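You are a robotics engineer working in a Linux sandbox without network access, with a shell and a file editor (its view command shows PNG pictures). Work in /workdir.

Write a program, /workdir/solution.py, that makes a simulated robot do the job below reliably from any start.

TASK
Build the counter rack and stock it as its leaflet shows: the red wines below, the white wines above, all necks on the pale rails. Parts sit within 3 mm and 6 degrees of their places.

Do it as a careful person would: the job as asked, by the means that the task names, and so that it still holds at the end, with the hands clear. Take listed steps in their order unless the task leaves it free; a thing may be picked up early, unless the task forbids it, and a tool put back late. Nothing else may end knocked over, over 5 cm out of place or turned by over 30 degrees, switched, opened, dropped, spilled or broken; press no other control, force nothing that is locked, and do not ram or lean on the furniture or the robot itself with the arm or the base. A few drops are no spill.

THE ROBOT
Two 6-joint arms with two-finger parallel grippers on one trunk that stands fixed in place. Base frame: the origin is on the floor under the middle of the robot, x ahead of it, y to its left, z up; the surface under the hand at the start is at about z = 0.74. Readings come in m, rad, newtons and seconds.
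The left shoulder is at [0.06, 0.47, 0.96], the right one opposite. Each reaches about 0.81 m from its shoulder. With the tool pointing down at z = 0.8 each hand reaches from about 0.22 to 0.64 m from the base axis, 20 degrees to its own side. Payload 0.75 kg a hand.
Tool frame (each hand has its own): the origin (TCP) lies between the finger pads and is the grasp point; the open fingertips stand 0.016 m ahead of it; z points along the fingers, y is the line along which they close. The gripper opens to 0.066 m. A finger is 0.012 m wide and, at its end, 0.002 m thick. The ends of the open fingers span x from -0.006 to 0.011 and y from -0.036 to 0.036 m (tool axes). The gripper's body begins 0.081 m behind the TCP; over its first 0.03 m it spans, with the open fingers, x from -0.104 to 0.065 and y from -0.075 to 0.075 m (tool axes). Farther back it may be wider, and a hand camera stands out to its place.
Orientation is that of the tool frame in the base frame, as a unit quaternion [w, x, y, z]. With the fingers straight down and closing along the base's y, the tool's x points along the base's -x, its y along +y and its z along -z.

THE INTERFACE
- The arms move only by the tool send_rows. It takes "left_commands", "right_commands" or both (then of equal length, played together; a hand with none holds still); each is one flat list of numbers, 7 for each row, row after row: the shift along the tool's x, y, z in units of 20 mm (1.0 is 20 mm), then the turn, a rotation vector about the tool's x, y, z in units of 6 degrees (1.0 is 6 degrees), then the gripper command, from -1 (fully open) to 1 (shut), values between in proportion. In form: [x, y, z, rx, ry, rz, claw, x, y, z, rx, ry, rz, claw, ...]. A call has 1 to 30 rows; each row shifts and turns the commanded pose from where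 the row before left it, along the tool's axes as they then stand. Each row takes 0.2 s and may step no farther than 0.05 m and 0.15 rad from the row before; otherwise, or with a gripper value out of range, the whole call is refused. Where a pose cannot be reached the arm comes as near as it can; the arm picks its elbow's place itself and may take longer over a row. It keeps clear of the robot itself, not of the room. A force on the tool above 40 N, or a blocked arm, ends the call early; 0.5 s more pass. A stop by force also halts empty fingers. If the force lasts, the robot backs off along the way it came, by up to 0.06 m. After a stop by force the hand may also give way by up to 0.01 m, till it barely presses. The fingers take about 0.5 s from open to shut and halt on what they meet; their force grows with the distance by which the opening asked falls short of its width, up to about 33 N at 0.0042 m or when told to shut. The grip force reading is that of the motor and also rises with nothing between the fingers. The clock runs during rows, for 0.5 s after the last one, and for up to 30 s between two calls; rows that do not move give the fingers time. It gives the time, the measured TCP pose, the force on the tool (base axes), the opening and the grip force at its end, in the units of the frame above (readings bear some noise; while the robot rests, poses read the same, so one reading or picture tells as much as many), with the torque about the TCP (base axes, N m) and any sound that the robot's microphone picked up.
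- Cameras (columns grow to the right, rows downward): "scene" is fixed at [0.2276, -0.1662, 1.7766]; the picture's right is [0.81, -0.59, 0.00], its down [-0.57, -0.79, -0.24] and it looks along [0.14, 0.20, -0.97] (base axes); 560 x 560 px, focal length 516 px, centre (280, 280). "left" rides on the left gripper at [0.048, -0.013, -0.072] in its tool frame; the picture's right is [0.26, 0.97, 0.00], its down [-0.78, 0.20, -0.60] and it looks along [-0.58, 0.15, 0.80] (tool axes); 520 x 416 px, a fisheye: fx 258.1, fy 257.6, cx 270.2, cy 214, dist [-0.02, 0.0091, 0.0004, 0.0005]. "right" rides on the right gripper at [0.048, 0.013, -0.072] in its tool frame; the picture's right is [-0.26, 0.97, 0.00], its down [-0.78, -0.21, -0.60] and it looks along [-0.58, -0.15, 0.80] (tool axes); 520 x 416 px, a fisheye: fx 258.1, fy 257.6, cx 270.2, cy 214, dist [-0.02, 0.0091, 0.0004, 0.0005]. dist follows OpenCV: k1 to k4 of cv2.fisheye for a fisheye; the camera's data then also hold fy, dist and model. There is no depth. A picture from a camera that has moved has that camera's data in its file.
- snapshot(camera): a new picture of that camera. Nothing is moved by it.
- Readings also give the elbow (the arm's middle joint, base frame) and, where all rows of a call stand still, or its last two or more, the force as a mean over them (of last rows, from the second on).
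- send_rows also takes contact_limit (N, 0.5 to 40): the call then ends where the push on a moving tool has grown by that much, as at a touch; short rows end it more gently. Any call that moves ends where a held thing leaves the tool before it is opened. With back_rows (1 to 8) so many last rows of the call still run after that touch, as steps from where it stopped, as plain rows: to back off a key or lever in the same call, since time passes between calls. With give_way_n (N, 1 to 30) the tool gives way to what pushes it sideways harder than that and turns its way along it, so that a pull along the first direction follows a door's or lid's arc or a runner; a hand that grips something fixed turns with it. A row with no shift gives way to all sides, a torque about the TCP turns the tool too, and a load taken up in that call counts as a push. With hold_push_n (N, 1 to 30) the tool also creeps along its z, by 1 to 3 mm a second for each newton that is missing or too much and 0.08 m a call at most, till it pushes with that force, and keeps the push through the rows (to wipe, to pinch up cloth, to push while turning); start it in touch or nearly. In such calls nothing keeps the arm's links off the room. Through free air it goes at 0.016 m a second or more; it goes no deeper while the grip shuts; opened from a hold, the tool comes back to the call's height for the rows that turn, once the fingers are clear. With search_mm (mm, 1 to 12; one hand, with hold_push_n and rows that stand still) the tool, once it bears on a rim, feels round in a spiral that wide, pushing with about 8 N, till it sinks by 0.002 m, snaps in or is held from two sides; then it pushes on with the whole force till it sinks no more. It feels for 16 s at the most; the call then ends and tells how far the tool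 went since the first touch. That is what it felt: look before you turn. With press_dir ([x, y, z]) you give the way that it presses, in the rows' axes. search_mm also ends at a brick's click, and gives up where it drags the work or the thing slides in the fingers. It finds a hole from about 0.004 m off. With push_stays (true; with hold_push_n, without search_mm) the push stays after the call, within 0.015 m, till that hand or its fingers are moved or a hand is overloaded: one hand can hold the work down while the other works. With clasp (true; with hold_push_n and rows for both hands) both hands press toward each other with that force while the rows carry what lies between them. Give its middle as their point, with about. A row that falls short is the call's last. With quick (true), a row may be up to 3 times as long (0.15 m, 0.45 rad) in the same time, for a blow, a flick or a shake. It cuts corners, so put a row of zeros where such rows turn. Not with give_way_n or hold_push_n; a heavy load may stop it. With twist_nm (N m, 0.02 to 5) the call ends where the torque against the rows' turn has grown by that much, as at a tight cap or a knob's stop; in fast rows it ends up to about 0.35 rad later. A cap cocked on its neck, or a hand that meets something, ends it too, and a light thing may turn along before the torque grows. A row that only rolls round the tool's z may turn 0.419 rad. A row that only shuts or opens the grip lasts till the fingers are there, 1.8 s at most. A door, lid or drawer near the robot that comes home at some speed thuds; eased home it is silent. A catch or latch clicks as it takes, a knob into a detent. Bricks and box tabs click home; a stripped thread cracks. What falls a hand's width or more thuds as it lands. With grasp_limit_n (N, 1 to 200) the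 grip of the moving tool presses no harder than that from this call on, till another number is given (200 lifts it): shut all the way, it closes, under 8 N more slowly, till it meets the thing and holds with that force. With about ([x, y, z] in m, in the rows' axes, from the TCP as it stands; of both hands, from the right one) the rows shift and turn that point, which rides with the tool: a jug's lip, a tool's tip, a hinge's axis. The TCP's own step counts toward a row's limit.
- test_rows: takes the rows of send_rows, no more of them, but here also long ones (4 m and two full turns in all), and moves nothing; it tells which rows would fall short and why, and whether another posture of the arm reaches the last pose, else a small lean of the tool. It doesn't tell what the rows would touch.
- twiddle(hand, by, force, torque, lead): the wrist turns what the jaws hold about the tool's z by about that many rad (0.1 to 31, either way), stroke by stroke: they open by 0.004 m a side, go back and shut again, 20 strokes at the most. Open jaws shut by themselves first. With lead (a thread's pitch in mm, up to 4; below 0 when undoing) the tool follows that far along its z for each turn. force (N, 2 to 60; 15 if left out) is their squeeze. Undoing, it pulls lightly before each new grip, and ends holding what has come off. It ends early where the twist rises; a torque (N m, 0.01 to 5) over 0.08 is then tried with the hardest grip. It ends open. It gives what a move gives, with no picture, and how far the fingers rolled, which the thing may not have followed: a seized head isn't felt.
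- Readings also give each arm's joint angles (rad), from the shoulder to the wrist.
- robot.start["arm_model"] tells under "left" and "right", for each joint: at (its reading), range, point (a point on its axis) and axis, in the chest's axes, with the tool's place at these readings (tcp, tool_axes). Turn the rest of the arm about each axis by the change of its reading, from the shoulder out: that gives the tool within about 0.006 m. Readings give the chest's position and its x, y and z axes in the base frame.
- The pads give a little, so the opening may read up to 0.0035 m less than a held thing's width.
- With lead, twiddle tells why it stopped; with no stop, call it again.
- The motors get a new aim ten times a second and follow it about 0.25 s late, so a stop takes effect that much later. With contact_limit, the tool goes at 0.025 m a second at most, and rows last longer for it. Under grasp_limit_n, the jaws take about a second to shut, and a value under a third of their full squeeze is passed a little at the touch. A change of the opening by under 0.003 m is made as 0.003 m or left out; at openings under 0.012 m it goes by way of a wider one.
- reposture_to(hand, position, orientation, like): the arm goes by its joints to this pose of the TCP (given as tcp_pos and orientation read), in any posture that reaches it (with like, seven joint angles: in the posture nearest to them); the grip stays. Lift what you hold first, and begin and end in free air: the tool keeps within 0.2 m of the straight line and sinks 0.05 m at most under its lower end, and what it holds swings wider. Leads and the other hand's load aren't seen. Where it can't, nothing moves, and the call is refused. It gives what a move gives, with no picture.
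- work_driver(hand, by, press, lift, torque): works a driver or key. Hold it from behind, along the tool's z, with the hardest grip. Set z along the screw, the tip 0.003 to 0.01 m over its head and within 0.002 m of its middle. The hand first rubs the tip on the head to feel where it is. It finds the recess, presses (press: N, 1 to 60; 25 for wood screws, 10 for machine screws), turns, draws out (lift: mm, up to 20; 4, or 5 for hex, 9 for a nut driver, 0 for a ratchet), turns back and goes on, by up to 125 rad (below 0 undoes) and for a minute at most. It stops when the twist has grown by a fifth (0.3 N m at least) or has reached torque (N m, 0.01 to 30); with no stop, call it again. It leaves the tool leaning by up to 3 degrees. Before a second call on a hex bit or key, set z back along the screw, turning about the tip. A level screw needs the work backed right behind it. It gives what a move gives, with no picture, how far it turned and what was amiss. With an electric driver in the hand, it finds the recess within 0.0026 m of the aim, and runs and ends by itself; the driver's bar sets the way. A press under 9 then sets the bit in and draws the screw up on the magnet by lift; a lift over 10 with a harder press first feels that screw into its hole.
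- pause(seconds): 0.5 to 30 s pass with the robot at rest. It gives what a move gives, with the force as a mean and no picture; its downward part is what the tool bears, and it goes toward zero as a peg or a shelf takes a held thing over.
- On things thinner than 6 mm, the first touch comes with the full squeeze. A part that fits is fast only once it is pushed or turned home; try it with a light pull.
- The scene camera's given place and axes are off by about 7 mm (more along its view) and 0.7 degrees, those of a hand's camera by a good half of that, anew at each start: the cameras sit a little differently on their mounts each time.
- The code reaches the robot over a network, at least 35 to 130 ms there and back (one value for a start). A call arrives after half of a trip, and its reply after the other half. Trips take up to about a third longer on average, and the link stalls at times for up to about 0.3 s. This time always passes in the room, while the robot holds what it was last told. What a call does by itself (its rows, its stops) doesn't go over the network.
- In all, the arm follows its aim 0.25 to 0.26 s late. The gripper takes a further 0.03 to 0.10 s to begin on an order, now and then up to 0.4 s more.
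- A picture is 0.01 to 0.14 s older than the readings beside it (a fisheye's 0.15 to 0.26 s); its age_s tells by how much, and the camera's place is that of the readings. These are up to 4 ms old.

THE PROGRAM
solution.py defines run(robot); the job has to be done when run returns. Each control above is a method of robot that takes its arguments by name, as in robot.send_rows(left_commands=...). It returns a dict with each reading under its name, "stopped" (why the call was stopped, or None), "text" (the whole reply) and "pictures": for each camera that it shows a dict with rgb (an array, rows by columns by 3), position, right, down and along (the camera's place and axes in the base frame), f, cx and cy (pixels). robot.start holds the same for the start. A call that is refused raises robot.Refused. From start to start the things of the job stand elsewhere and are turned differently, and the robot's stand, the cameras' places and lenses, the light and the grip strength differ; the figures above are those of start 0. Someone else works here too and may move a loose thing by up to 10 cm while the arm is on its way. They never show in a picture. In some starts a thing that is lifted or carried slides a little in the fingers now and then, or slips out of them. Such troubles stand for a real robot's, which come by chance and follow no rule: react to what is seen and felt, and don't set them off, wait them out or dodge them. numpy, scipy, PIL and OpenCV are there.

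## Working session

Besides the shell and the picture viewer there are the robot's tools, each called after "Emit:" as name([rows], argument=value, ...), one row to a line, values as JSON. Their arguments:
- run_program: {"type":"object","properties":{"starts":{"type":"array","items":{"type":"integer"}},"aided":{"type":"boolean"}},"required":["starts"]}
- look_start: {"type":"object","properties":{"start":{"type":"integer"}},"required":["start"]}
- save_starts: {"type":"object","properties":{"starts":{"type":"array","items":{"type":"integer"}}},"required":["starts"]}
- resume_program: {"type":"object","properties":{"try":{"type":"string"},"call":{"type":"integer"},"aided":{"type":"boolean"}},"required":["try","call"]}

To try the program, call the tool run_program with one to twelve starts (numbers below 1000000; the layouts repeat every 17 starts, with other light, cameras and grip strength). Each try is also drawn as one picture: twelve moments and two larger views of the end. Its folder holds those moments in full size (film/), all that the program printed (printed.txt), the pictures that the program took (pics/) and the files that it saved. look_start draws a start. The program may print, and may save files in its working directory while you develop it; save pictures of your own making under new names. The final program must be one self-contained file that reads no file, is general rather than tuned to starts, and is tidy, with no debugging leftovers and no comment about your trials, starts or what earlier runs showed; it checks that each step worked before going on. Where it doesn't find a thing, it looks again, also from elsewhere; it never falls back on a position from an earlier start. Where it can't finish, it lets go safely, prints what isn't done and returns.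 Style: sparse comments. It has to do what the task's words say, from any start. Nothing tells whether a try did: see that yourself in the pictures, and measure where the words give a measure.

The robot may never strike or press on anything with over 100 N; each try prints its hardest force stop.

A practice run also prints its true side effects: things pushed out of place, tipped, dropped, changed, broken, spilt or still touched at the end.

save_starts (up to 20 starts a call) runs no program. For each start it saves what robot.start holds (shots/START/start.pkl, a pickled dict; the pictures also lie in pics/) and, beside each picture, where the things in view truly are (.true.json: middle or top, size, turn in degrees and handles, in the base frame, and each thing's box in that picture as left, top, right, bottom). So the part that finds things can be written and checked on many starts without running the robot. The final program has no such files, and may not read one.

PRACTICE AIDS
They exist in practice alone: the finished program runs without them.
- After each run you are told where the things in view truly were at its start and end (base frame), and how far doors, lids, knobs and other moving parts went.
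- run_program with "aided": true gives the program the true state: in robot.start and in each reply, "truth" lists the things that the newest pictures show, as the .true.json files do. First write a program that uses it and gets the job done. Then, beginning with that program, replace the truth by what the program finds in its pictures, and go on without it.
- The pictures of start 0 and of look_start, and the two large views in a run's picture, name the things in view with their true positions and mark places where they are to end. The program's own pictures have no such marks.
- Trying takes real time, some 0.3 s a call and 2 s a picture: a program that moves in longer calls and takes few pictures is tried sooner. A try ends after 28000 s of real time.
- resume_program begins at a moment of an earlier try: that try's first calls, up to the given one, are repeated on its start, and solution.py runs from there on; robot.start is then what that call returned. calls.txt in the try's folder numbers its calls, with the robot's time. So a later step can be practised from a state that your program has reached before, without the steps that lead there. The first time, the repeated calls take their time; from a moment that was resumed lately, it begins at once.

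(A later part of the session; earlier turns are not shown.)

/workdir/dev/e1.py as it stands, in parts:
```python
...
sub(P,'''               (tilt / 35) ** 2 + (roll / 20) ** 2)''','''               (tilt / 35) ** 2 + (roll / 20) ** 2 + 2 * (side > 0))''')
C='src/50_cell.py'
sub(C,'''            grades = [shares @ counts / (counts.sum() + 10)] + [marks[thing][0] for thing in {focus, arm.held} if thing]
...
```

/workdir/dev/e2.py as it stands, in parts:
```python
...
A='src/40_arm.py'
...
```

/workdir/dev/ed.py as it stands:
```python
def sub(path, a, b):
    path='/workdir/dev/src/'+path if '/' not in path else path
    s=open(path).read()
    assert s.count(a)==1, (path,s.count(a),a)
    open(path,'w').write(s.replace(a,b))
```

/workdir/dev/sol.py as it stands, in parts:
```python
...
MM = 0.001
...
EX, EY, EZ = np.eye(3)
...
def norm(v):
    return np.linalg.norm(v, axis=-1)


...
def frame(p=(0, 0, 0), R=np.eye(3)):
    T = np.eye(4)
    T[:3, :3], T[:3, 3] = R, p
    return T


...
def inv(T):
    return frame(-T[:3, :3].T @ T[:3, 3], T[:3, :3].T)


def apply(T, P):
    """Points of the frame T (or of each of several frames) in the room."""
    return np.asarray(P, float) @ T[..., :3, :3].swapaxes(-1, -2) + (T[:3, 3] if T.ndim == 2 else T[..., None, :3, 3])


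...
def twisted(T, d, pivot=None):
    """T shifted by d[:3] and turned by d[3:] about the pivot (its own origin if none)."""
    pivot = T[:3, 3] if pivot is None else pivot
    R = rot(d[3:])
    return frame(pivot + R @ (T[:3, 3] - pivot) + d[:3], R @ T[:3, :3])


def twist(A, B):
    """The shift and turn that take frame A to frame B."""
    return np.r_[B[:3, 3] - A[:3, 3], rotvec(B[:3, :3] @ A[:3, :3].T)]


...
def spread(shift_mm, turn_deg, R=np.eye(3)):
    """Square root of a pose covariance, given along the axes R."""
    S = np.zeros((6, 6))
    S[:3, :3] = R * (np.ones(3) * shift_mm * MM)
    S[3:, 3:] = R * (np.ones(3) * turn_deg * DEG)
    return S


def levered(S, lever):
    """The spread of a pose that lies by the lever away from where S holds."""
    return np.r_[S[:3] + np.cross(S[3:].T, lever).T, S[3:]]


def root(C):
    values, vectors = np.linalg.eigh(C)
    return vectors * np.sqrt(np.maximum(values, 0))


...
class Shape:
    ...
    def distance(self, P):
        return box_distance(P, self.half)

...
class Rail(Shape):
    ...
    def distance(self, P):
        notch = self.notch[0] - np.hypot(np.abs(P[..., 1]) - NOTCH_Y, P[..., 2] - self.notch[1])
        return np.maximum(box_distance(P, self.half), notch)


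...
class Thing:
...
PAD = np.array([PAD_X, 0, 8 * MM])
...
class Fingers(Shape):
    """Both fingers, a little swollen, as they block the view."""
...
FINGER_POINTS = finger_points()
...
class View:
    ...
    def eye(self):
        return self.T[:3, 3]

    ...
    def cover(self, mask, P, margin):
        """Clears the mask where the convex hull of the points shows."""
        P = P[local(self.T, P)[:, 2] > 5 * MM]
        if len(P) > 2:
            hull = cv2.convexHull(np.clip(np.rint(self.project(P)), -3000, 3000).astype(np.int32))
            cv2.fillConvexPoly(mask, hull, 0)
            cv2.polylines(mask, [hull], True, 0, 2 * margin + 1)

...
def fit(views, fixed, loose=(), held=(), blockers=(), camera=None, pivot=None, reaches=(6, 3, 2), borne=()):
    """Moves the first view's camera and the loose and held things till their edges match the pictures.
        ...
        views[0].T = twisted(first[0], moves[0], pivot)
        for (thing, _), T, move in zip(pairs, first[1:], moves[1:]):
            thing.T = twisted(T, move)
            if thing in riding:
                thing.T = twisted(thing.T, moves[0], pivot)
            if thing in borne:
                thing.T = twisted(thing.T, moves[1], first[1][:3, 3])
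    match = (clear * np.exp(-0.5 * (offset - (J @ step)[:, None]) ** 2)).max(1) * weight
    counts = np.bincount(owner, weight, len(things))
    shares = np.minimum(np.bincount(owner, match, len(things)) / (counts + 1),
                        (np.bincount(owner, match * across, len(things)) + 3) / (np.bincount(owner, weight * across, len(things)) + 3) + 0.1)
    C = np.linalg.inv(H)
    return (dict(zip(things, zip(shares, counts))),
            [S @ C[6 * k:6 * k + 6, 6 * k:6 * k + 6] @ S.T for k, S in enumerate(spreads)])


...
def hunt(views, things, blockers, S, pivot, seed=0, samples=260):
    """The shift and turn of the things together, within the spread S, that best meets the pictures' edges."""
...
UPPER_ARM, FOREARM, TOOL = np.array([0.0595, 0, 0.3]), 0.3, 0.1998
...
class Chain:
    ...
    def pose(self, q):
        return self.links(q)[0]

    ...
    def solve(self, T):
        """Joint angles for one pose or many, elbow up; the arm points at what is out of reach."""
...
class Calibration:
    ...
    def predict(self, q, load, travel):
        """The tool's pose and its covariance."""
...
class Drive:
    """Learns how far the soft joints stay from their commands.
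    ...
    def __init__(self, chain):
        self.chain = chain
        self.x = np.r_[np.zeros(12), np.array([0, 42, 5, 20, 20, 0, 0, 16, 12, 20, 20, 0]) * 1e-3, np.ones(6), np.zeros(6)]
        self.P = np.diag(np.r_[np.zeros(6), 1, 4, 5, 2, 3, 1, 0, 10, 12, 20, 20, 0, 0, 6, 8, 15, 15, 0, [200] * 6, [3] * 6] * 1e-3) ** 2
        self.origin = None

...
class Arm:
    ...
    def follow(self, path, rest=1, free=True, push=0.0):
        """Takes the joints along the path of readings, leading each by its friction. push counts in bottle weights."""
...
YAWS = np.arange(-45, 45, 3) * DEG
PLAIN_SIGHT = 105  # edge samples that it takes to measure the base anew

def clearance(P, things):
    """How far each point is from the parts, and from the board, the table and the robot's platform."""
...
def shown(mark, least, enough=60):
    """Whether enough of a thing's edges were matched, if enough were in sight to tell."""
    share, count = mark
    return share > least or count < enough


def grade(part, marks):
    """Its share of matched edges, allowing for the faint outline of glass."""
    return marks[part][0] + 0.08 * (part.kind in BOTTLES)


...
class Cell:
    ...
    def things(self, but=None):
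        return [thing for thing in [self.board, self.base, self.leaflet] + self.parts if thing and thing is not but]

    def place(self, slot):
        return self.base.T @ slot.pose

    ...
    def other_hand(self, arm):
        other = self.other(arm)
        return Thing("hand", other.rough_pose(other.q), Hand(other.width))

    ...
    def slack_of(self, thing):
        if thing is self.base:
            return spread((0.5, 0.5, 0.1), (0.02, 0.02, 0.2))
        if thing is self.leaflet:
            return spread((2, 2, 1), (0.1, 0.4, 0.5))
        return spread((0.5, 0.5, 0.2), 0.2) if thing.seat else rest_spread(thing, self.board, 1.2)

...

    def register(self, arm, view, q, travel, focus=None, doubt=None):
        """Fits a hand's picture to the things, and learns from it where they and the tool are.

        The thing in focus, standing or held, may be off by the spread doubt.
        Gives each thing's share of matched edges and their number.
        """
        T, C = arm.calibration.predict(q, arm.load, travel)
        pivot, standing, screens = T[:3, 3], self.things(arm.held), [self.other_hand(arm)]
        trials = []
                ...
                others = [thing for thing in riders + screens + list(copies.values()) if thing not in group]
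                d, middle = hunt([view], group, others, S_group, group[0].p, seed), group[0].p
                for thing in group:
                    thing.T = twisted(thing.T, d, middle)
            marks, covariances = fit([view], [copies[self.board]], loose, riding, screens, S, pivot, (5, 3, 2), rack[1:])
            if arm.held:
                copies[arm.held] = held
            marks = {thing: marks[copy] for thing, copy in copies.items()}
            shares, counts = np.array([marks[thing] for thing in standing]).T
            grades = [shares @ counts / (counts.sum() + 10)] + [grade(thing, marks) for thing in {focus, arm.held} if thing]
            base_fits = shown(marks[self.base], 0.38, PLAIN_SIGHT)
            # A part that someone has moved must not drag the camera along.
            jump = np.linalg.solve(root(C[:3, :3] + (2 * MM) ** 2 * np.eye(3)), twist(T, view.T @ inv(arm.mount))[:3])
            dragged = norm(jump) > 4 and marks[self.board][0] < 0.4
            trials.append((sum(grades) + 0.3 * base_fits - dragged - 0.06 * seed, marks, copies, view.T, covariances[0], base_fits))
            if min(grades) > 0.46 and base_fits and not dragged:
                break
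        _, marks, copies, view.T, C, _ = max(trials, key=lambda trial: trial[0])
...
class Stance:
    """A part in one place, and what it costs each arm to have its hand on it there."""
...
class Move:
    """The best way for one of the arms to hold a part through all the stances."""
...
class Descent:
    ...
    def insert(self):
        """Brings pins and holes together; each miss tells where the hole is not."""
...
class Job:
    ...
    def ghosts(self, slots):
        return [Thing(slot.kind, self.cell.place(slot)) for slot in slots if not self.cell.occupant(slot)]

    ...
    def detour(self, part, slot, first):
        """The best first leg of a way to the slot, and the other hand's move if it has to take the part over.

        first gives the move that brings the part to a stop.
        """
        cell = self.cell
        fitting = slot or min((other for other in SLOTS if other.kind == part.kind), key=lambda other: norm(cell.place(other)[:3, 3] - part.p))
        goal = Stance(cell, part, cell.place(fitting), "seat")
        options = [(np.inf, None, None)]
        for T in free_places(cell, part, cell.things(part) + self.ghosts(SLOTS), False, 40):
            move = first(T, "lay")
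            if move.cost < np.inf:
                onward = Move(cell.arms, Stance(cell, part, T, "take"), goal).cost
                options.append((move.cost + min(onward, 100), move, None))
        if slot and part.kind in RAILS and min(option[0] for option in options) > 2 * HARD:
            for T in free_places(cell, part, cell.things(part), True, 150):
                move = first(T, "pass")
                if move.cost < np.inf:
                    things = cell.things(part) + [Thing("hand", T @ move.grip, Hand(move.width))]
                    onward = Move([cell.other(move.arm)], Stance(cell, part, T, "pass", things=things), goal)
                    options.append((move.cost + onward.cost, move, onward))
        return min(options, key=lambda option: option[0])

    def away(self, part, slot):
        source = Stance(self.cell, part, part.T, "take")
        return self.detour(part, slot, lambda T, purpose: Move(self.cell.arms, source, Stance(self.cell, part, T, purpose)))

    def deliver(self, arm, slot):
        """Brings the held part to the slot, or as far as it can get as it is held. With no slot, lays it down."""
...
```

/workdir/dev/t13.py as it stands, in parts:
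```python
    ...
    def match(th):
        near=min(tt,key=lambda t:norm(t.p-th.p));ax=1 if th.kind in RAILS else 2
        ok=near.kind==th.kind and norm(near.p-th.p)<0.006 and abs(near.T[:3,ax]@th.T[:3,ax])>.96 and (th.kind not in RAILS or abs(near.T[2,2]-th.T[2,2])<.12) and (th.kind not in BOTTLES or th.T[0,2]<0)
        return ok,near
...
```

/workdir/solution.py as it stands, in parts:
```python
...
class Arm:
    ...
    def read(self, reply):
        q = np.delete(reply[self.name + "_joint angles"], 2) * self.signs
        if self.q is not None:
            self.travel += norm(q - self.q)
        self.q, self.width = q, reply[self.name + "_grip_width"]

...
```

```bash
cd /workdir/dev; cat src/45_search.py; cat build.sh; ./build.sh final; python - <<'E'
import ast,re,collections
s=open('/workdir/solution.py').read();t=ast.parse(s)
names=[n.name for n in ast.walk(t) if isinstance(n,(ast.FunctionDef,ast.ClassDef))]
for n in t.body:
    if isinstance(n,ast.Assign):
        names+=[x.id for x in ast.walk(n.targets[0]) if isinstance(x,ast.Name)]
names+=[n.attr for n in ast.walk(t) if isinstance(n,ast.Attribute) and isinstance(n.ctx,ast.Store)]
w=collections.Counter(re.findall(r'\w+',s))
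print([n for n in set(names) if w[n]<2]);print(max(map(len,s.splitlines())),len(s.splitlines()))
E
```

```text
# ---------------------------------------------------------------- finding loose parts

# The bright kind first; then ways to rest: turn, height of the middle, steps of place and of yaw, range of yaw.
ATTITUDES = ((BOTTLES, [(LYING, BOTTLE_R, 7 * MM, 6, 360)]),
             (RAILS, [(np.eye(3), RAIL_HALF[2], 5 * MM, 3, 180)]),
             (("post",), [(np.eye(3), PIN_END, 2.5 * MM, 360, 360), (LYING, POST_R, 4 * MM, 12, 180)]),
             (("post",), [(ry(78 * DEG), 15 * MM, 4 * MM, 12, 360), (LYING, 21 * MM, 4 * MM, 12, 180),
                          (ry(55 * DEG), 25 * MM, 4 * MM, 12, 360)]))


def ground(board, P):
    return np.where((np.abs(local(board.T, P)[..., :2]) < BOARD_HALF[:2]).all(-1), BOARD_Z, TABLE_Z)


def rest_spread(thing, board, shift_mm):
    """How far a resting thing may be from its pose. It may lean across the board's edge, or where it lies raised."""
    half = thing.shape.half
    turn = min(shift_mm * MM / half.max() / DEG * 0.8, 8)
    if abs(thing.axis[2]) > 0.7:
        return spread((shift_mm, shift_mm, 0.4), (0.4, 0.4, 4 * shift_mm * (thing.kind in RAILS)))
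    R = np.c_[unit(np.cross(thing.axis, EZ)), thing.axis, EZ]
    floor = ground(board, np.vstack([thing.spine(1) + side * half.min() * R[:, 0] for side in (-1, 1)]))
    if not thing.seat and (np.ptp(floor) > 0 or thing.p[2] > floor[0] + np.median(half) + 1 * MM):
        return spread((shift_mm, shift_mm, 0.4 * shift_mm), (turn, 3.5 * shift_mm * (thing.kind in RAILS), turn), R)
    return spread((shift_mm, shift_mm, 0.4), (0.3, 0.3, turn), R)


class Search:
    """Looks for loose parts in a set of pictures whose cameras are known."""

    def __init__(self, views, board, known):
        self.views, self.board, self.known = views, board, []
        for view in views:
            view.open = view.usable.copy()
            rim = np.rint(view.project(apply(board.T, rectangle(BOARD_HALF, 0, 10 * MM)[:, :3]))).astype(np.int32)
            for a, b in zip(rim, rim[1:]):
                if norm(a - b) < 40:
                    cv2.line(view.open, a.tolist(), b.tolist(), 0, 3)
            for shape, at in board.shape.members[1:]:
                view.cover(view.open, apply(board.T, shape.lines[:, :3] + at), 1)
        for thing in known:
            self.explain(thing)

    def explain(self, thing):
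        self.known.append(thing)
        for view in self.views:
            view.cover(view.open, thing.edges(view.eye)[:, :3], 1)

    def proposals(self, lead, kind, R, height, step, turn, full):
        """Distinct poses, best first, that the lead picture suggests and the others bear out."""
        shape = SHAPES[kind]
        places = grid(np.arange(0.2, 0.76, step), self.board.p[1] + np.arange(-0.56, 0.56, step), [0.0])
        places[:, 2] = ground(self.board, places) + height
        strays = (edge_maps(lead, 1.2).max(0) > 0.35) & (lead.open > 0)
        gap = lead.at(cv2.distanceTransform((~strays).astype(np.uint8), cv2.DIST_L2, 3), lead.project(places))
        places = places[(gap < (shape.half[0] + 6 * MM) * lead.f[0] / norm(places - lead.eye))
                        & (lead.at(lead.usable, lead.project(places)) > 0)]
        for thing in self.known:
            places = places[thing.distance(places) > 0.6 * shape.half[0]]
        if not len(places):
            return []
        eye = R.T @ (0.25 * EZ if height < PIN_END else np.array([0.1, 0, 0.22]))
        model = Thing(kind, np.eye(4))
        rows = model.edges(eye)
        rows = rows[~model.hides(rows[:, :3], eye)]
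        poses = frames(places, [rz(a) @ R for a in np.arange(0, full, turn) * DEG], np.float32)
        for views, count, keep in (([lead], 14, 20000), ([lead], 50, 2500), (self.views, 70, 600)):
            some = rows[np.linspace(0, len(rows) - 1, count).astype(int)]
            scores = template_scores(views, shape, some, poses, 1.2 if kind == "post" and len(views) == 1 else 2.0)
            poses = poses[np.argsort(-scores)[:keep]]
        distinct = []
        while len(poses) and len(distinct) < 8:
            distinct.append(poses[0])
            poses = poses[Thing(kind, poses[0]).distance(poses[:, :3, 3]) > 8 * MM]
        return distinct

    def colour(self, thing):
        """Its colour over the board's, as logarithms of red, green and blue."""
        P = thing.spine(0.6)
        felt = apply(self.board.T, grid(np.linspace(-0.15, 0.15, 12), np.linspace(-0.37, 0.37, 30), [0]))
        ratios = []
        for view in self.views:
            seen, around = view.visible(P, self.known), view.at(view.open, view.project(felt)) > 0
            if seen.any() and around.sum() > 10:
                ratios += list(np.log((view.at(view.smooth, view.project(P[seen])) + 8)
                                      / (np.median(view.at(view.smooth, view.project(felt[around])), 0) + 8)))
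        return np.median(ratios, 0) if ratios else np.zeros(3)

    def lower(self, thing):
        """Brings the thing to rest on what lies under it."""
        for _ in range(2):
            P = apply(thing.T, thing.shape.skin)
            gap = min(other.distance(P).min() for other in self.known + [self.board])
            felt = box_distance(local(self.board.T, P) + BOARD_HALF[2] * EZ, BOARD_HALF).min()
            thing.T = shifted(thing.T, -min(max(gap, 0), felt, P[:, 2].min() - TABLE_Z) * EZ)

    def refine(self, thing, shift_mm, seed=0):
        S = rest_spread(thing, self.board, shift_mm)
        thing.T = twisted(thing.T, hunt(self.views, [thing], self.known, S, thing.p, seed))
        marks, _ = fit(self.views, [], [(thing, S)], blockers=self.known + [self.board], reaches=(3, 2))
        share, count = marks[thing]
        return share * min(count / 25, 1)

    def named(self, kinds, T):
        return Thing(kinds[-1] if self.colour(Thing(kinds[0], T))[1] < 0 else kinds[0], T)

    def judge(self, kinds, T):
        """The part that the pictures show near this pose, and how well they show it."""
        starts = [T]
        if kinds == RAILS:
            starts = [shifted(T @ frame(R=ry(k * np.pi / 2)), s * T[:3, 0] - 3 * MM * (k % 2) * EZ)
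                      for k in (0, 1, 3, 2) for s in (0, -8 * MM, 8 * MM)][:10]
        elif kinds == BOTTLES:
            starts.append(T @ frame(R=rx(np.pi)))
        options = []
        for seed, start in enumerate(starts):
            thing = self.named(kinds, start)
            options.append((self.refine(thing, 3.5, seed), thing.T))
            if seed in (2, 6) and not 0.25 < max(score for score, _ in options) < 0.6:
                break
        thing = self.named(kinds, max(options, key=lambda option: option[0])[1])
        for shift_mm in (2, 1):
            self.lower(thing)
            score = self.refine(thing, shift_mm)
        red, green, blue = self.colour(thing)
        if thing.kind == "post":
            score += 0.15 * np.clip((red - blue - 0.8) / 0.4, -1, 0)
        elif thing.kind in RAILS:
            score += 0.15 * np.clip((red - blue - 0.3) / 0.2, -1, 0)
        elif thing.kind == "white":
            score += 0.12 + 0.2 * np.clip((0.2 - red + blue) / 0.2, -1, 0)
        return score, thing

    def fits_in(self, thing):
        return all(other.distance(thing.spine(0.55)).min() > 0.4 * thing.shape.half.min() for other in self.known)

    def relocate(self, thing):
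        """Finds a standing thing anew around its last place."""
        eye = thing.p + 0.25 * EZ
        rows = thing.shape.lines[~thing.hides(thing.edges(eye)[:, :3], eye)]
        places = thing.p + grid(*[np.arange(-125, 126, 5) * MM] * 2, [0])
        poses = frames(places, [rz(a) @ thing.T[:3, :3] for a in YAWS])
        for count, keep in ((30, 5000), (150, 8)):
            some = rows[np.linspace(0, len(rows) - 1, count).astype(int)]
            poses = poses[np.argsort(-template_scores(self.views, thing.shape, some, poses, 2.0))[:keep]]
        options = []
        for T in [thing.T, *poses]:
            copy = Thing(thing.kind, T)
            options.append((self.refine(copy, 3), copy.T))
        thing.T = max(options, key=lambda option: option[0])[1]

    def in_rack(self, ghost):
        """How well the pictures show a part in or near an empty place of the rack."""
        S = spread((6, 1, 1), 1) if ghost.kind in BOTTLES else spread(1, 1)
        ghost.T = twisted(ghost.T, hunt(self.views, [ghost], self.known, S, ghost.p))
        share, count = fit(self.views, [], [(ghost, S)], blockers=self.known, reaches=(3, 2))[0][ghost]
        return share * min(count / 80, 1)

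    def find(self, wanted, ghosts):
        """Finds as many of the wanted kinds as it can, the large ones first. Ghosts mark the rack's empty places."""
        found, wanted = [], list(wanted)

        def missing(kinds):
            return any(kind in wanted for kind in kinds)

        def take(score, thing, least):
            if score > least and thing.kind in wanted and self.fits_in(thing):
                wanted.remove(thing.kind)
                found.append(thing)
                self.explain(thing)

        for kinds, attitudes in ATTITUDES:
            doubtful, tried = [], []
            for ghost in ghosts:
                if ghost.kind in kinds and ghost.kind in wanted:
                    thing = Thing(ghost.kind, ghost.T)
                    take(self.in_rack(thing), thing, 0.45)
            for lead, attitude in itertools.product(self.views, attitudes):
                misses = 0
                for T in self.proposals(lead, kinds[0], *attitude) if missing(kinds) else []:
                    new = all(norm(T[:3, 3] - other[:3, 3]) > 6 * MM for other in tried)
                    if missing(kinds) and new and misses < 3 and self.fits_in(Thing(kinds[0], T)):
                        tried.append(T)
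                        doubtful.append(self.judge(kinds, T))
                        take(*doubtful[-1], 0.56)
                        misses += doubtful[-1][1] not in found
            for option in sorted(doubtful, key=lambda option: -option[0]):
                take(*option, 0.42)
        return found
#!/bin/bash
# build.sh [dev|final]: dev/sol.py always; solution.py with or without the harness
cd /workdir; cat dev/src/*.py > dev/sol.py
[ "$1" = dev ] && cat dev/sol.py dev/harness.py > solution.py
[ "$1" = final ] && cp dev/sol.py solution.py
python -m pyflakes dev/sol.py 2>/dev/null; python -m py_compile dev/sol.py
['run']
143 2121
```

```bash
cd /workdir/dev; awk 'length>120{n++} END{print n}' sol.py; awk 'length>125{print FILENAME":"FNR":"$0}' src/*.py | sed 's/^src\///'; which black ruff autopep8 yapf
```

```text
35
20_shapes.py:228:            hidden[hidden] = self.shape.distance(A[hidden, None] + t[..., None] * D[hidden, None]).min(1) < margin - 0.15 * MM
20_shapes.py:319:        return np.min([super().distance(P)] + [box_distance(P - (low + high) / 2, (high - low) / 2) for low, high in BODY], 0)
30_vision.py:164:                        (np.bincount(owner, match * across, len(things)) + 3) / (np.bincount(owner, weight * across, len(things)) + 3) + 0.1)
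30_vision.py:185:        view.maps[blur] = np.stack([cv2.convertScaleAbs(cv2.GaussianBlur(r, (0, 0), blur), alpha=255 * 2.5 * blur) for r in view.ridges])
30_vision.py:258:        image = np.where(view.usable, cv2.GaussianBlur(tone(*np.log(view.smooth + 10).transpose(2, 0, 1)), (0, 0), 3), np.nan)
40_arm.py:130:        self.P = np.diag(np.r_[np.zeros(6), 1, 4, 5, 2, 3, 1, 0, 10, 12, 20, 20, 0, 0, 6, 8, 15, 15, 0, [200] * 6, [3] * 6] * 1e-3) ** 2
40_arm.py:140:        start = np.linalg.solve(J.T @ J + 1e-4 * np.eye(6), J.T @ levered(np.eye(6), self.chain.pose(q)[:3, 3] - self.origin))
40_arm.py:218:        room = np.stack([(HIGH[1] - 0.02 - q[..., 1]) / 0.06, (q[..., 2] - 0.55 - 0.35 * load) / 0.14, (2.6 - q[..., 2]) / 0.15,
40_arm.py:318:        self.follow(np.array([np.interp(np.cumsum(pace) / pace.sum() * marks[-1], marks, column) for column in path.T]).T, rest=2)
50_cell.py:109:            path = np.vstack([np.linspace(a, b, int(np.abs(b - a).max() / 0.04) + 2) for a, b in zip([arm.q] + stations, stations)])
50_cell.py:167:            groups = [([thing], S_thing) for thing, S_thing in loose + riding[1:] if thing is copies.get(focus) or thing in riders]
50_cell.py:186:            trials.append((sum(grades) + 0.3 * base_fits - dragged - 0.06 * seed, marks, copies, view.T, covariances[0], base_fits))
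50_cell.py:255:            T = arm.within_reach(frame(self.board.p + (x, arm.side * y, 0.23), rz(arm.side * turn * DEG) @ ry(-tilt * DEG) @ DOWN))
50_cell.py:271:        places = grid(np.arange(0.55, 0.95, 0.01), np.arange(-0.35, 0.355, 0.015), [TABLE_Z + LEAFLET_HALF[0] * np.sin(LEAFLET_LEAN)])
50_cell.py:297:        self.parts = [part for part in self.parts if marks[part][0] > (0.22 if part.seat else 0.35) or part.seat and marks[part][1] < 40]
60_plan.py:29:    for tilt, (z, depth, width) in itertools.product((-102, -90, -78, 78, 90, 102), ((0, 15, 13), (15, 15, 13), (29, 13, 8))):
60_plan.py:97:            self.variants[:, 2, 3] += (part.shape.skin @ T[2, :3]).min() - (part.shape.skin @ self.variants[:, 2, :3].T).min(0)
60_plan.py:135:        (self.cost, n, variants), self.arm = min(((best_grip(arm, stances), arm) for arm in arms), key=lambda option: option[0][0])
70_job.py:250:        fitting = slot or min((other for other in SLOTS if other.kind == part.kind), key=lambda other: norm(cell.place(other)[:3, 3] - part.p))
70_job.py:328:        neighbours = {other: other.distance(part.spine(1)).min() for other in cell.parts if other is not part and not other.seat}
70_job.py:356:                        gap = np.minimum(*clearance(apply(arm.T @ arm.hold, arm.held.shape.skin), cell.things(arm.held))).min()which: no black in (/usr/local/sbin:/usr/local/bin:/usr/sbin:/usr/bin:/sbin:/bin)
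which: no ruff in (/usr/local/sbin:/usr/local/bin:/usr/sbin:/usr/bin:/sbin:/bin)
which: no autopep8 in (/usr/local/sbin:/usr/local/bin:/usr/sbin:/usr/bin:/sbin:/bin)
which: no yapf in (/usr/local/sbin:/usr/local/bin:/usr/sbin:/usr/bin:/sbin:/bin)
```

```bash
cd /workdir/dev; cp sol.py /tmp/before.py; cat > wrap.py <<'E'
import glob,re,ast
def wrap(text):
    out=[];stack=[];doc=False
    todo=text.split('\n')[::-1]
    while todo:
        l=todo.pop()
        if l.count('"""')%2: doc=not doc;out.append(l);continue
        if doc or '"""' in l or l.strip().startswith('#'): out.append(l);continue
        st=list(stack);q=False;cands=[]
        for i,ch in enumerate(l):
            if ch=='"': q=not q
            if q: continue
            if ch=='#': break
            if ch in '([{': st.append(i+1)
            elif ch in ')]}': st.pop()
            elif ch==' ' and st and l[:i].strip():
                rest=l[i+1:]
                pri=0 if re.match(r'(for|if) ',rest) else 1 if l[i-1]==',' and not re.search(r'for [\w, ()]*$',re.sub(r' in .*','!',l[:i].rsplit('for ',1)[-1]).join(['for ','']) if 'for ' in l[:i] else '') else 2 if re.match(r'(or|and|\+|-|/) ',rest) else None
                if pri is not None and i<=120 and st[-1]+len(rest)<=120: cands.append((len(st)*3+pri,-i,st[-1]))
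        if len(l)>120 and cands:
            _,i,ind=min(cands);i=-i;todo+=[' '*ind+l[i+1:],l[:i]];print(todo[-1]);print(todo[-2]);continue
        if len(l)>120: print('LEFT',l)
        stack=st;out.append(l)
    return '\n'.join(out)
for f in sorted(glob.glob('src/*.py')):
    s=open(f).read();n=wrap(s);assert ast.dump(ast.parse(s))==ast.dump(ast.parse(n));open(f,'w').write(n)
E
cat > /tmp/e.py <<'E'
from ed import sub
sub('20_shapes.py','''            hidden[hidden] = self.shape.distance(A[hidden, None] + t[..., None] * D[hidden, None]).min(1) < margin - 0.15 * MM
''','''            probes = A[hidden, None] + t[..., None] * D[hidden, None]
            hidden[hidden] = self.shape.distance(probes).min(1) < margin - 0.15 * MM
''')
sub('30_vision.py','''    shares = np.minimum(np.bincount(owner, match, len(things)) / (counts + 1),
                        (np.bincount(owner, match * across, len(things)) + 3) / (np.bincount(owner, weight * across, len(things)) + 3) + 0.1)
''','''    shares = np.minimum(matches / (counts + 1), (cross_matches + 3) / (cross_counts + 3) + 0.1)
''')
sub('30_vision.py','''    counts = np.bincount(owner, weight, len(things))
''','''    counts, matches, cross_counts, cross_matches = (np.bincount(owner, values, len(things))
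                                                    for values in (weight, match, weight * across, match * across))
''')
sub('40_arm.py','''        self.x = np.r_[np.zeros(12), np.array([0, 42, 5, 20, 20, 0, 0, 16, 12, 20, 20, 0]) * 1e-3, np.ones(6), np.zeros(6)]
        self.P = np.diag(np.r_[np.zeros(6), 1, 4, 5, 2, 3, 1, 0, 10, 12, 20, 20, 0, 0, 6, 8, 15, 15, 0, [200] * 6, [3] * 6] * 1e-3) ** 2
''','''        self.x = np.r_[[0] * 12, (0, 42, 5, 20, 20, 0), (0, 16, 12, 20, 20, 0), [1000] * 6, [0] * 6] * 1e-3
        doubts = np.r_[[0] * 6, (1, 4, 5, 2, 3, 1), (0, 10, 12, 20, 20, 0), (0, 6, 8, 15, 15, 0), [200] * 6, [3] * 6]
        self.P = np.diag(doubts * 1e-3) ** 2
''')
sub('40_arm.py','''        self.follow(np.array([np.interp(np.cumsum(pace) / pace.sum() * marks[-1], marks, column) for column in path.T]).T, rest=2)
''','''        progress = np.cumsum(pace) / pace.sum() * marks[-1]
        self.follow(np.array([np.interp(progress, marks, column) for column in path.T]).T, rest=2)
''')
sub('50_cell.py','''            trials.append((sum(grades) + 0.3 * base_fits - dragged - 0.06 * seed, marks, copies, view.T, covariances[0], base_fits))
''','''            score = sum(grades) + 0.3 * base_fits - dragged - 0.06 * seed
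            trials.append((score, marks, copies, view.T, covariances[0], base_fits))
''')
sub('50_cell.py','edge samples that it takes to measure the base anew','edge samples that it takes to tell that the base has moved')
E
PYTHONPATH=. python /tmp/e.py; python wrap.py; ./build.sh final; awk 'length>120' sol.py
```

```text
        return np.min([super().distance(P)]
                      + [box_distance(P - (low + high) / 2, (high - low) / 2) for low, high in BODY], 0)
        view.ridges = [(clear * np.maximum(np.cos(2 * (way - k * np.pi / 8)), 0) ** 3).astype(np.float32)
                       for k in range(8)]
        view.maps[blur] = np.stack([cv2.convertScaleAbs(cv2.GaussianBlur(r, (0, 0), blur), alpha=255 * 2.5 * blur)
                                    for r in view.ridges])
        score = sum(evidence(views[i], places[:, source == i], normal[some][source == i], blur).sum(1)
                    for i in set(source))
        image = np.where(view.usable, cv2.GaussianBlur(tone(*np.log(view.smooth + 10).transpose(2, 0, 1)), (0, 0), 3),
                         np.nan)
        return frame(wrist + TOOL * R[:, 2],
                     R), axes, np.array([self.shoulder, self.shoulder, elbow, wrist, wrist, wrist])
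        start = np.linalg.solve(J.T @ J + 1e-4 * np.eye(6),
                                J.T @ levered(np.eye(6), self.chain.pose(q)[:3, 3] - self.origin))
        room = np.stack([(HIGH[1] - 0.02 - q[..., 1]) / 0.06, (q[..., 2] - 0.55 - 0.35 * load) / 0.14,
                         (2.6 - q[..., 2]) / 0.15,
            view.cover(view.usable, apply(view.T @ inv(arm.mount), (FINGER_POINTS + arm.width / 2 * EY) * (1, side, 1)),
                       3)
            path = np.vstack([np.linspace(a, b, int(np.abs(b - a).max() / 0.04) + 2)
                              for a, b in zip([arm.q] + stations, stations)])
            loose = [(copies[thing], doubt * widen if thing is focus else self.slack_of(thing))
                     for thing in standing[1:]]
            groups = [([thing], S_thing) for thing, S_thing in loose + riding[1:]
                      if thing is copies.get(focus) or thing in riders]
            marks, covariances = fit([view], [copies[self.board]], loose, riding, screens, S, pivot, (5, 3, 2),
                                     rack[1:])
            grades = [shares @ counts / (counts.sum() + 10)] + [grade(thing, marks) for thing in {focus, arm.held}
                                                                if thing]
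            T = arm.within_reach(frame(self.board.p + (x, arm.side * y, 0.23),
                                       rz(arm.side * turn * DEG) @ ry(-tilt * DEG) @ DOWN))
        places = grid(np.arange(0.55, 0.95, 0.01), np.arange(-0.35, 0.355, 0.015),
                      [TABLE_Z + LEAFLET_HALF[0] * np.sin(LEAFLET_LEAN)])
        self.parts = [part for part in self.parts
                      if marks[part][0] > (0.22 if part.seat else 0.35) or part.seat and marks[part][1] < 40]
    for tilt, (z, depth, width) in itertools.product((-102, -90, -78, 78, 90, 102),
                                                     ((0, 15, 13), (15, 15, 13), (29, 13, 8))):
        return [(rz(a * DEG), 7 * (abs(a) > 5) + abs(a) / 4)
                for a in ((0,) if purpose == "take" else range(-28, 29, 4))]
LEFT             self.variants[:, 2, 3] += (part.shape.skin @ T[2, :3]).min() - (part.shape.skin @ self.variants[:, 2, :3].T).min(0)
        (self.cost, n, variants), self.arm = min(((best_grip(arm, stances), arm) for arm in arms),
                                                 key=lambda option: option[0][0])
        if around.min() > 22 * MM and below.min() > 1.5 * MM and (aloft or on_board
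                                                                  and norm(T[:3, 3] - part.p) > 40 * MM):
        fitting = slot or min((other for other in SLOTS if other.kind == part.kind),
                              key=lambda other: norm(cell.place(other)[:3, 3] - part.p))
        return self.detour(part, slot, lambda T,
                           purpose: Move(self.cell.arms, source, Stance(self.cell, part, T, purpose)))
        part, slot = max(easy, key=lambda pair: moves[pair].cost) if easy else min(pairs,
                                                                                   key=lambda pair: moves[pair].cost)
            shift = Move(cell.arms, Stance(cell, sitter, sitter.T, "take"),
                         Stance(cell, sitter, cell.place(slot), "seat"))
            things = [thing for thing in cell.things(part)
                      if thing is not sitter] + [Thing(part.kind, cell.place(slot))]
        neighbours = {other: other.distance(part.spine(1)).min() for other in cell.parts
                      if other is not part and not other.seat}
                        gap = np.minimum(*clearance(apply(arm.T @ arm.hold, arm.held.shape.skin),
                                                    cell.things(arm.held))).min()
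            self.variants[:, 2, 3] += (part.shape.skin @ T[2, :3]).min() - (part.shape.skin @ self.variants[:, 2, :3].T).min(0)
```

```bash
cd /workdir/dev; python t65.py 037_start224 14 26 3 > /tmp/r0.txt; python t20.py 1 3 4 > /tmp/p0.txt; cat > /tmp/e.py <<'E'
from ed import sub
import re
sub('30_vision.py','''        image = np.where(view.usable, cv2.GaussianBlur(tone(*np.log(view.smooth + 10).transpose(2, 0, 1)), (0, 0), 3),
                         np.nan)
''','''        toned = tone(*np.log(view.smooth + 10).transpose(2, 0, 1))
        image = np.where(view.usable, cv2.GaussianBlur(toned, (0, 0), 3), np.nan)
''')
sub('40_arm.py','''        return frame(wrist + TOOL * R[:, 2],
                     R), axes, np.array([self.shoulder, self.shoulder, elbow, wrist, wrist, wrist])
''','''        points = np.array([self.shoulder, self.shoulder, elbow, wrist, wrist, wrist])
        return frame(wrist + TOOL * R[:, 2], R), axes, points
''')
sub('40_arm.py','''                         (2.6 - q[..., 2]) / 0.15,
                         (q[..., 4] - 0.2) / 0.15, (2.1 - q[..., 4]) / 0.1, (2.0 - np.abs(q[..., 3])) / 0.3,
                         (2.9 - np.abs(q[..., 5])) / 0.1, (1.7 - np.abs(q[..., 0])) / 0.1], -1)
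''','''                         (2.6 - q[..., 2]) / 0.15, (q[..., 4] - 0.2) / 0.15, (2.1 - q[..., 4]) / 0.1,
                         (2.0 - np.abs(q[..., 3])) / 0.3, (2.9 - np.abs(q[..., 5])) / 0.1,
                         (1.7 - np.abs(q[..., 0])) / 0.1], -1)
''')
sub('50_cell.py','''            view.cover(view.usable, apply(view.T @ inv(arm.mount), (FINGER_POINTS + arm.width / 2 * EY) * (1, side, 1)),
                       3)
''','''            finger = (FINGER_POINTS + arm.width / 2 * EY) * (1, side, 1)
            view.cover(view.usable, apply(view.T @ inv(arm.mount), finger), 3)
''')
sub('60_plan.py','''            self.variants[:, 2, 3] += (part.shape.skin @ T[2, :3]).min() - (part.shape.skin @ self.variants[:, 2, :3].T).min(0)
''','''            skin = part.shape.skin
            self.variants[:, 2, 3] += (skin @ T[2, :3]).min() - (skin @ self.variants[:, 2, :3].T).min(0)
''')
sub('60_plan.py','''        if around.min() > 22 * MM and below.min() > 1.5 * MM and (aloft or on_board
                                                                  and norm(T[:3, 3] - part.p) > 40 * MM):
''','''        useful = aloft or on_board and norm(T[:3, 3] - part.p) > 40 * MM
        if useful and around.min() > 22 * MM and below.min() > 1.5 * MM:
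''')
sub('70_job.py','''        source = Stance(self.cell, part, part.T, "take")
        return self.detour(part, slot, lambda T,
                           purpose: Move(self.cell.arms, source, Stance(self.cell, part, T, purpose)))
''','''        cell = self.cell
        source = Stance(cell, part, part.T, "take")
        return self.detour(part, slot, lambda T, purpose: Move(cell.arms, source, Stance(cell, part, T, purpose)))
''')
sub('70_job.py','''        part, slot = max(easy, key=lambda pair: moves[pair].cost) if easy else min(pairs,
                                                                                   key=lambda pair: moves[pair].cost)
''','''        part, slot = (max if easy else min)(easy or pairs, key=lambda pair: moves[pair].cost)
''')
sub('70_job.py','''            things = [thing for thing in cell.things(part)
                      if thing is not sitter] + [Thing(part.kind, cell.place(slot))]
''','''            things = [thing for thing in cell.things(part) if thing is not sitter] + self.ghosts([slot])
''')
sub('70_job.py','''                        gap = np.minimum(*clearance(apply(arm.T @ arm.hold, arm.held.shape.skin),
                                                    cell.things(arm.held))).min()
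''','''                        skin = apply(arm.T @ arm.hold, arm.held.shape.skin)
                        gap = np.minimum(*clearance(skin, cell.things(arm.held))).min()
''')
s=open('src/50_cell.py').read()
a=s.index('    def register(');b=s.index('        shares, counts = np.array([marks[thing] for thing in standing]).T\n        if shares @')
s=s[:a]+'''    def match(self, arm, view, T, C, focus, doubt, attempt, rack_moved):
        """One try at fitting a hand's picture, from the tool's pose T with the covariance C; later tries seek wider.

        Gives each thing's mark and its copy in the pose found, and the covariance of the camera's pose.
        """
        widen, pivot = WIDENINGS[attempt], T[:3, 3]
        standing, screens = self.things(arm.held), [self.other_hand(arm)]
        copies = {thing: Thing(thing.kind, thing.T) for thing in standing}
        riding = [(Thing("fingers", T, Fingers(arm.width)), np.zeros((6, 6)))]
        if arm.held:
            held = Thing(arm.held.kind, T @ arm.hold)
            S = doubt if focus is arm.held else spread((0.6, 0.2, 0.6), (0.4, 0.8, 0.4), T[:3, :3])
            riding.append((held, levered(S * widen ** 1.7, held.p - apply(T, PAD))))
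        riders = [thing for thing, _ in riding]
        view.T, S = T @ arm.mount, 1.4 * widen * root(C)
        for scale in (1, 0.3) if norm(S[:3]).max() > 8 * MM else (1,):
            back = -hunt([view], list(copies.values()), riders + screens, scale * S, pivot, attempt)
            for thing in riders + [view]:
                thing.T = twisted(thing.T, back, pivot)
        loose = [(copies[thing], doubt * widen if thing is focus else self.slack_of(thing)) for thing in standing[1:]]
        groups = [([thing], S_thing) for thing, S_thing in loose + riding[1:] if thing in riders + [copies.get(focus)]]
        rack = [copies[thing] for thing in self.rack()]
        if rack_moved:
            groups.insert(0, (rack, widen * spread((1.5, 1.5, 0), (0, 0, 0.7))))
        for group, S_group in groups:
            others = [thing for thing in riders + screens + list(copies.values()) if thing not in group]
            d, middle = hunt([view], group, others, S_group, group[0].p, attempt), group[0].p
            for thing in group:
                thing.T = twisted(thing.T, d, middle)
        marks, covariances = fit([view], [copies[self.board]], loose, riding, screens, S, pivot, (5, 3, 2), rack[1:])
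        if arm.held:
            copies[arm.held] = held
        return {thing: marks[copy] for thing, copy in copies.items()}, copies, covariances[0]

    def register(self, arm, view, q, travel, focus=None, doubt=None):
        """Fits a hand's picture to the things, and learns from it where they and the tool are.

        The thing in focus, standing or held, may be off by the spread doubt.
        Gives each thing's mark: its share of matched edges and their number.
        """
        T, C = arm.calibration.predict(q, arm.load, travel)
        standing, leeway = self.things(arm.held), root(C[:3, :3] + (2 * MM) ** 2 * np.eye(3))
        trials = []
        for attempt in range(len(WIDENINGS)):
            rack_moved = attempt > 0 and not trials[0][-1]
            marks, copies, covariance = self.match(arm, view, T, C, focus, doubt, attempt, rack_moved)
            shares, counts = np.array([marks[thing] for thing in standing]).T
            grades = [shares @ counts / (counts.sum() + 10)]
            grades += [grade(part, marks) for part in {focus, arm.held} if part]
            base_fits = shown(marks[self.base], 0.38, PLAIN_SIGHT)
            # A part that someone has moved must not drag the camera along.
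            jump = np.linalg.solve(leeway, twist(T, view.T @ inv(arm.mount))[:3])
            dragged = norm(jump) > 4 and marks[self.board][0] < 0.4
            score = sum(grades) + 0.3 * base_fits - dragged - 0.06 * attempt
            trials.append((score, marks, copies, view.T, covariance, base_fits))
            if min(grades) > 0.46 and base_fits and not dragged:
                break
        _, marks, copies, view.T, C, _ = max(trials, key=lambda trial: trial[0])
'''+s[b:]
s=s.replace('PLAIN_SIGHT = 105','WIDENINGS = (1.0, 1.5, 2.5, 4.0)\nPLAIN_SIGHT = 105')
open('src/50_cell.py','w').write(s)
E
PYTHONPATH=. python /tmp/e.py; ./build.sh final; awk 'length>120' sol.py; python t65.py 037_start224 14 26 3 > /tmp/r1.txt; python t20.py 1 3 4 > /tmp/p1.txt; diff /tmp/r0.txt /tmp/r1.txt && echo same; cat /tmp/p0.txt /tmp/p1.txt; python - <<'E'
import sys;sys.path[:0]=['/tmp','/workdir/dev']
import before,sol,numpy as np
a,b=before.Drive(None),sol.Drive(None);print(np.allclose(a.x,b.x),np.allclose(a.P,b.P,atol=0))
E
grep -n "#" sol.py | cut -c1-150; grep -n "print\|open(\|truth" sol.py
```

```text
same
1 24.9s po:0.2rLAY[ 449. -260.  786.] re:6.9lROLL4(e0.91) re:0.6r re:8.1lROLL4(e0.92) po:0.7l po:0.3l po:0.3r po:0.2r da:3.4l(e0.75) pa:5.1rAIR(e0.73) wh:0.9r(e1.12) wh:1.4r
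3 3.1s re:8.6lROLL4(e0.94) re:1.1r re:8.7lROLL4(e0.94) po:1.1r(e0.81) po:0.3l po:0.2r po:0.2r pa:1.9r(e0.81) da:9.1l(e0.65) wh:1.6r(e1.05) wh:1.6r
4 5.1s re:3.3l(e1.00) re:1.2r(e1.09) re:3.3l(e1.00) po:0.4l po:0.3r po:0.1l po:0.1r da:2.4l(e0.81) pa:0.4r wh:2.0r(e1.11) wh:1.6r
1 22.4s po:0.2rLAY[ 449. -260.  786.] re:6.9lROLL4(e0.91) re:0.6r re:8.1lROLL4(e0.92) po:0.7l po:0.3l po:0.3r po:0.2r da:3.4l(e0.75) pa:5.1rAIR(e0.73) wh:0.9r(e1.12) wh:1.4r
3 2.9s re:8.6lROLL4(e0.94) re:1.1r re:8.7lROLL4(e0.94) po:1.1r(e0.81) po:0.3l po:0.2r po:0.2r pa:1.9r(e0.81) da:9.1l(e0.65) wh:1.6r(e1.05) wh:1.6r
4 4.2s re:3.3l(e1.00) re:1.2r(e1.09) re:3.3l(e1.00) po:0.4l po:0.3r po:0.1l po:0.1r da:2.4l(e0.81) pa:0.4r wh:2.0r(e1.11) wh:1.6r
True True
13:# ---------------------------------------------------------------- geometry
123:# ---------------------------------------------------------------- the parts
129:PALE_NOTCH, DARK_NOTCH = (14.7 * MM, 19.7 * MM), (26.6 * MM, 20 * MM)  # radius, height of the centre
135:                  (40, 13.9), (44, 13.4), (52.4, 12.8)]) * MM  # height and radius
141:PLATFORM = (0.2, 0.835)  # front and top of the robot's own stand
354:# ---------------------------------------------------------------- the rack
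371:# The leaflet's steps.
379:# ---------------------------------------------------------------- the hand
384:# Cuts through a finger: z, x from and to, y from and to (counted from the pad's end).
450:# ---------------------------------------------------------------- pictures
572:                # Edges that pass close behind a held thing would be taken for its own outline.
735:# ---------------------------------------------------------------- the arms
1088:# ---------------------------------------------------------------- finding loose parts
1090:# The bright kind first; then ways to rest: turn, height of the middle, steps of place and of yaw, range of yaw.
1279:# ---------------------------------------------------------------- what stands where
1281:# Where a hand looks from: x and y (to its own side) from the board's middle, its turn and its tilt.
1285:PLAIN_SIGHT = 105  # edge samples that it takes to tell that the base has moved
1472:            # A part that someone has moved must not drag the camera along.
1598:# ---------------------------------------------------------------- choosing how to take and set down
1602:EASY, HARD, CRAMPED = 5, 14, 20  # costs of a move
1623:    # A post that lies against something is taken by a pin, or with the very tips.
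1634:    # So is a bottle that lies against another one.
1762:# ---------------------------------------------------------------- setting down
1764:# The points of a part that have to meet their marks.
1769:CATCH = 1.7 * MM  # how far off a pin still finds its hole
1770:RESTING = 0.7 * MM  # a part that is seen no higher than this rests
1771:LOOSE = 2.2  # a pin seen farther off than so many tolerances lies against its hole's wall
1832:                # With its lower end held fast, a post swivels between the pads: only their place counts.
1895:# ---------------------------------------------------------------- the job
1898:PATIENCE = 5  # times that the same trouble may come without progress
2126:                    print(trouble)
2149:                print(trouble)
2155:        print("not done, still to be set: " + ", ".join(left) if left else "the rack is built and stocked")
```

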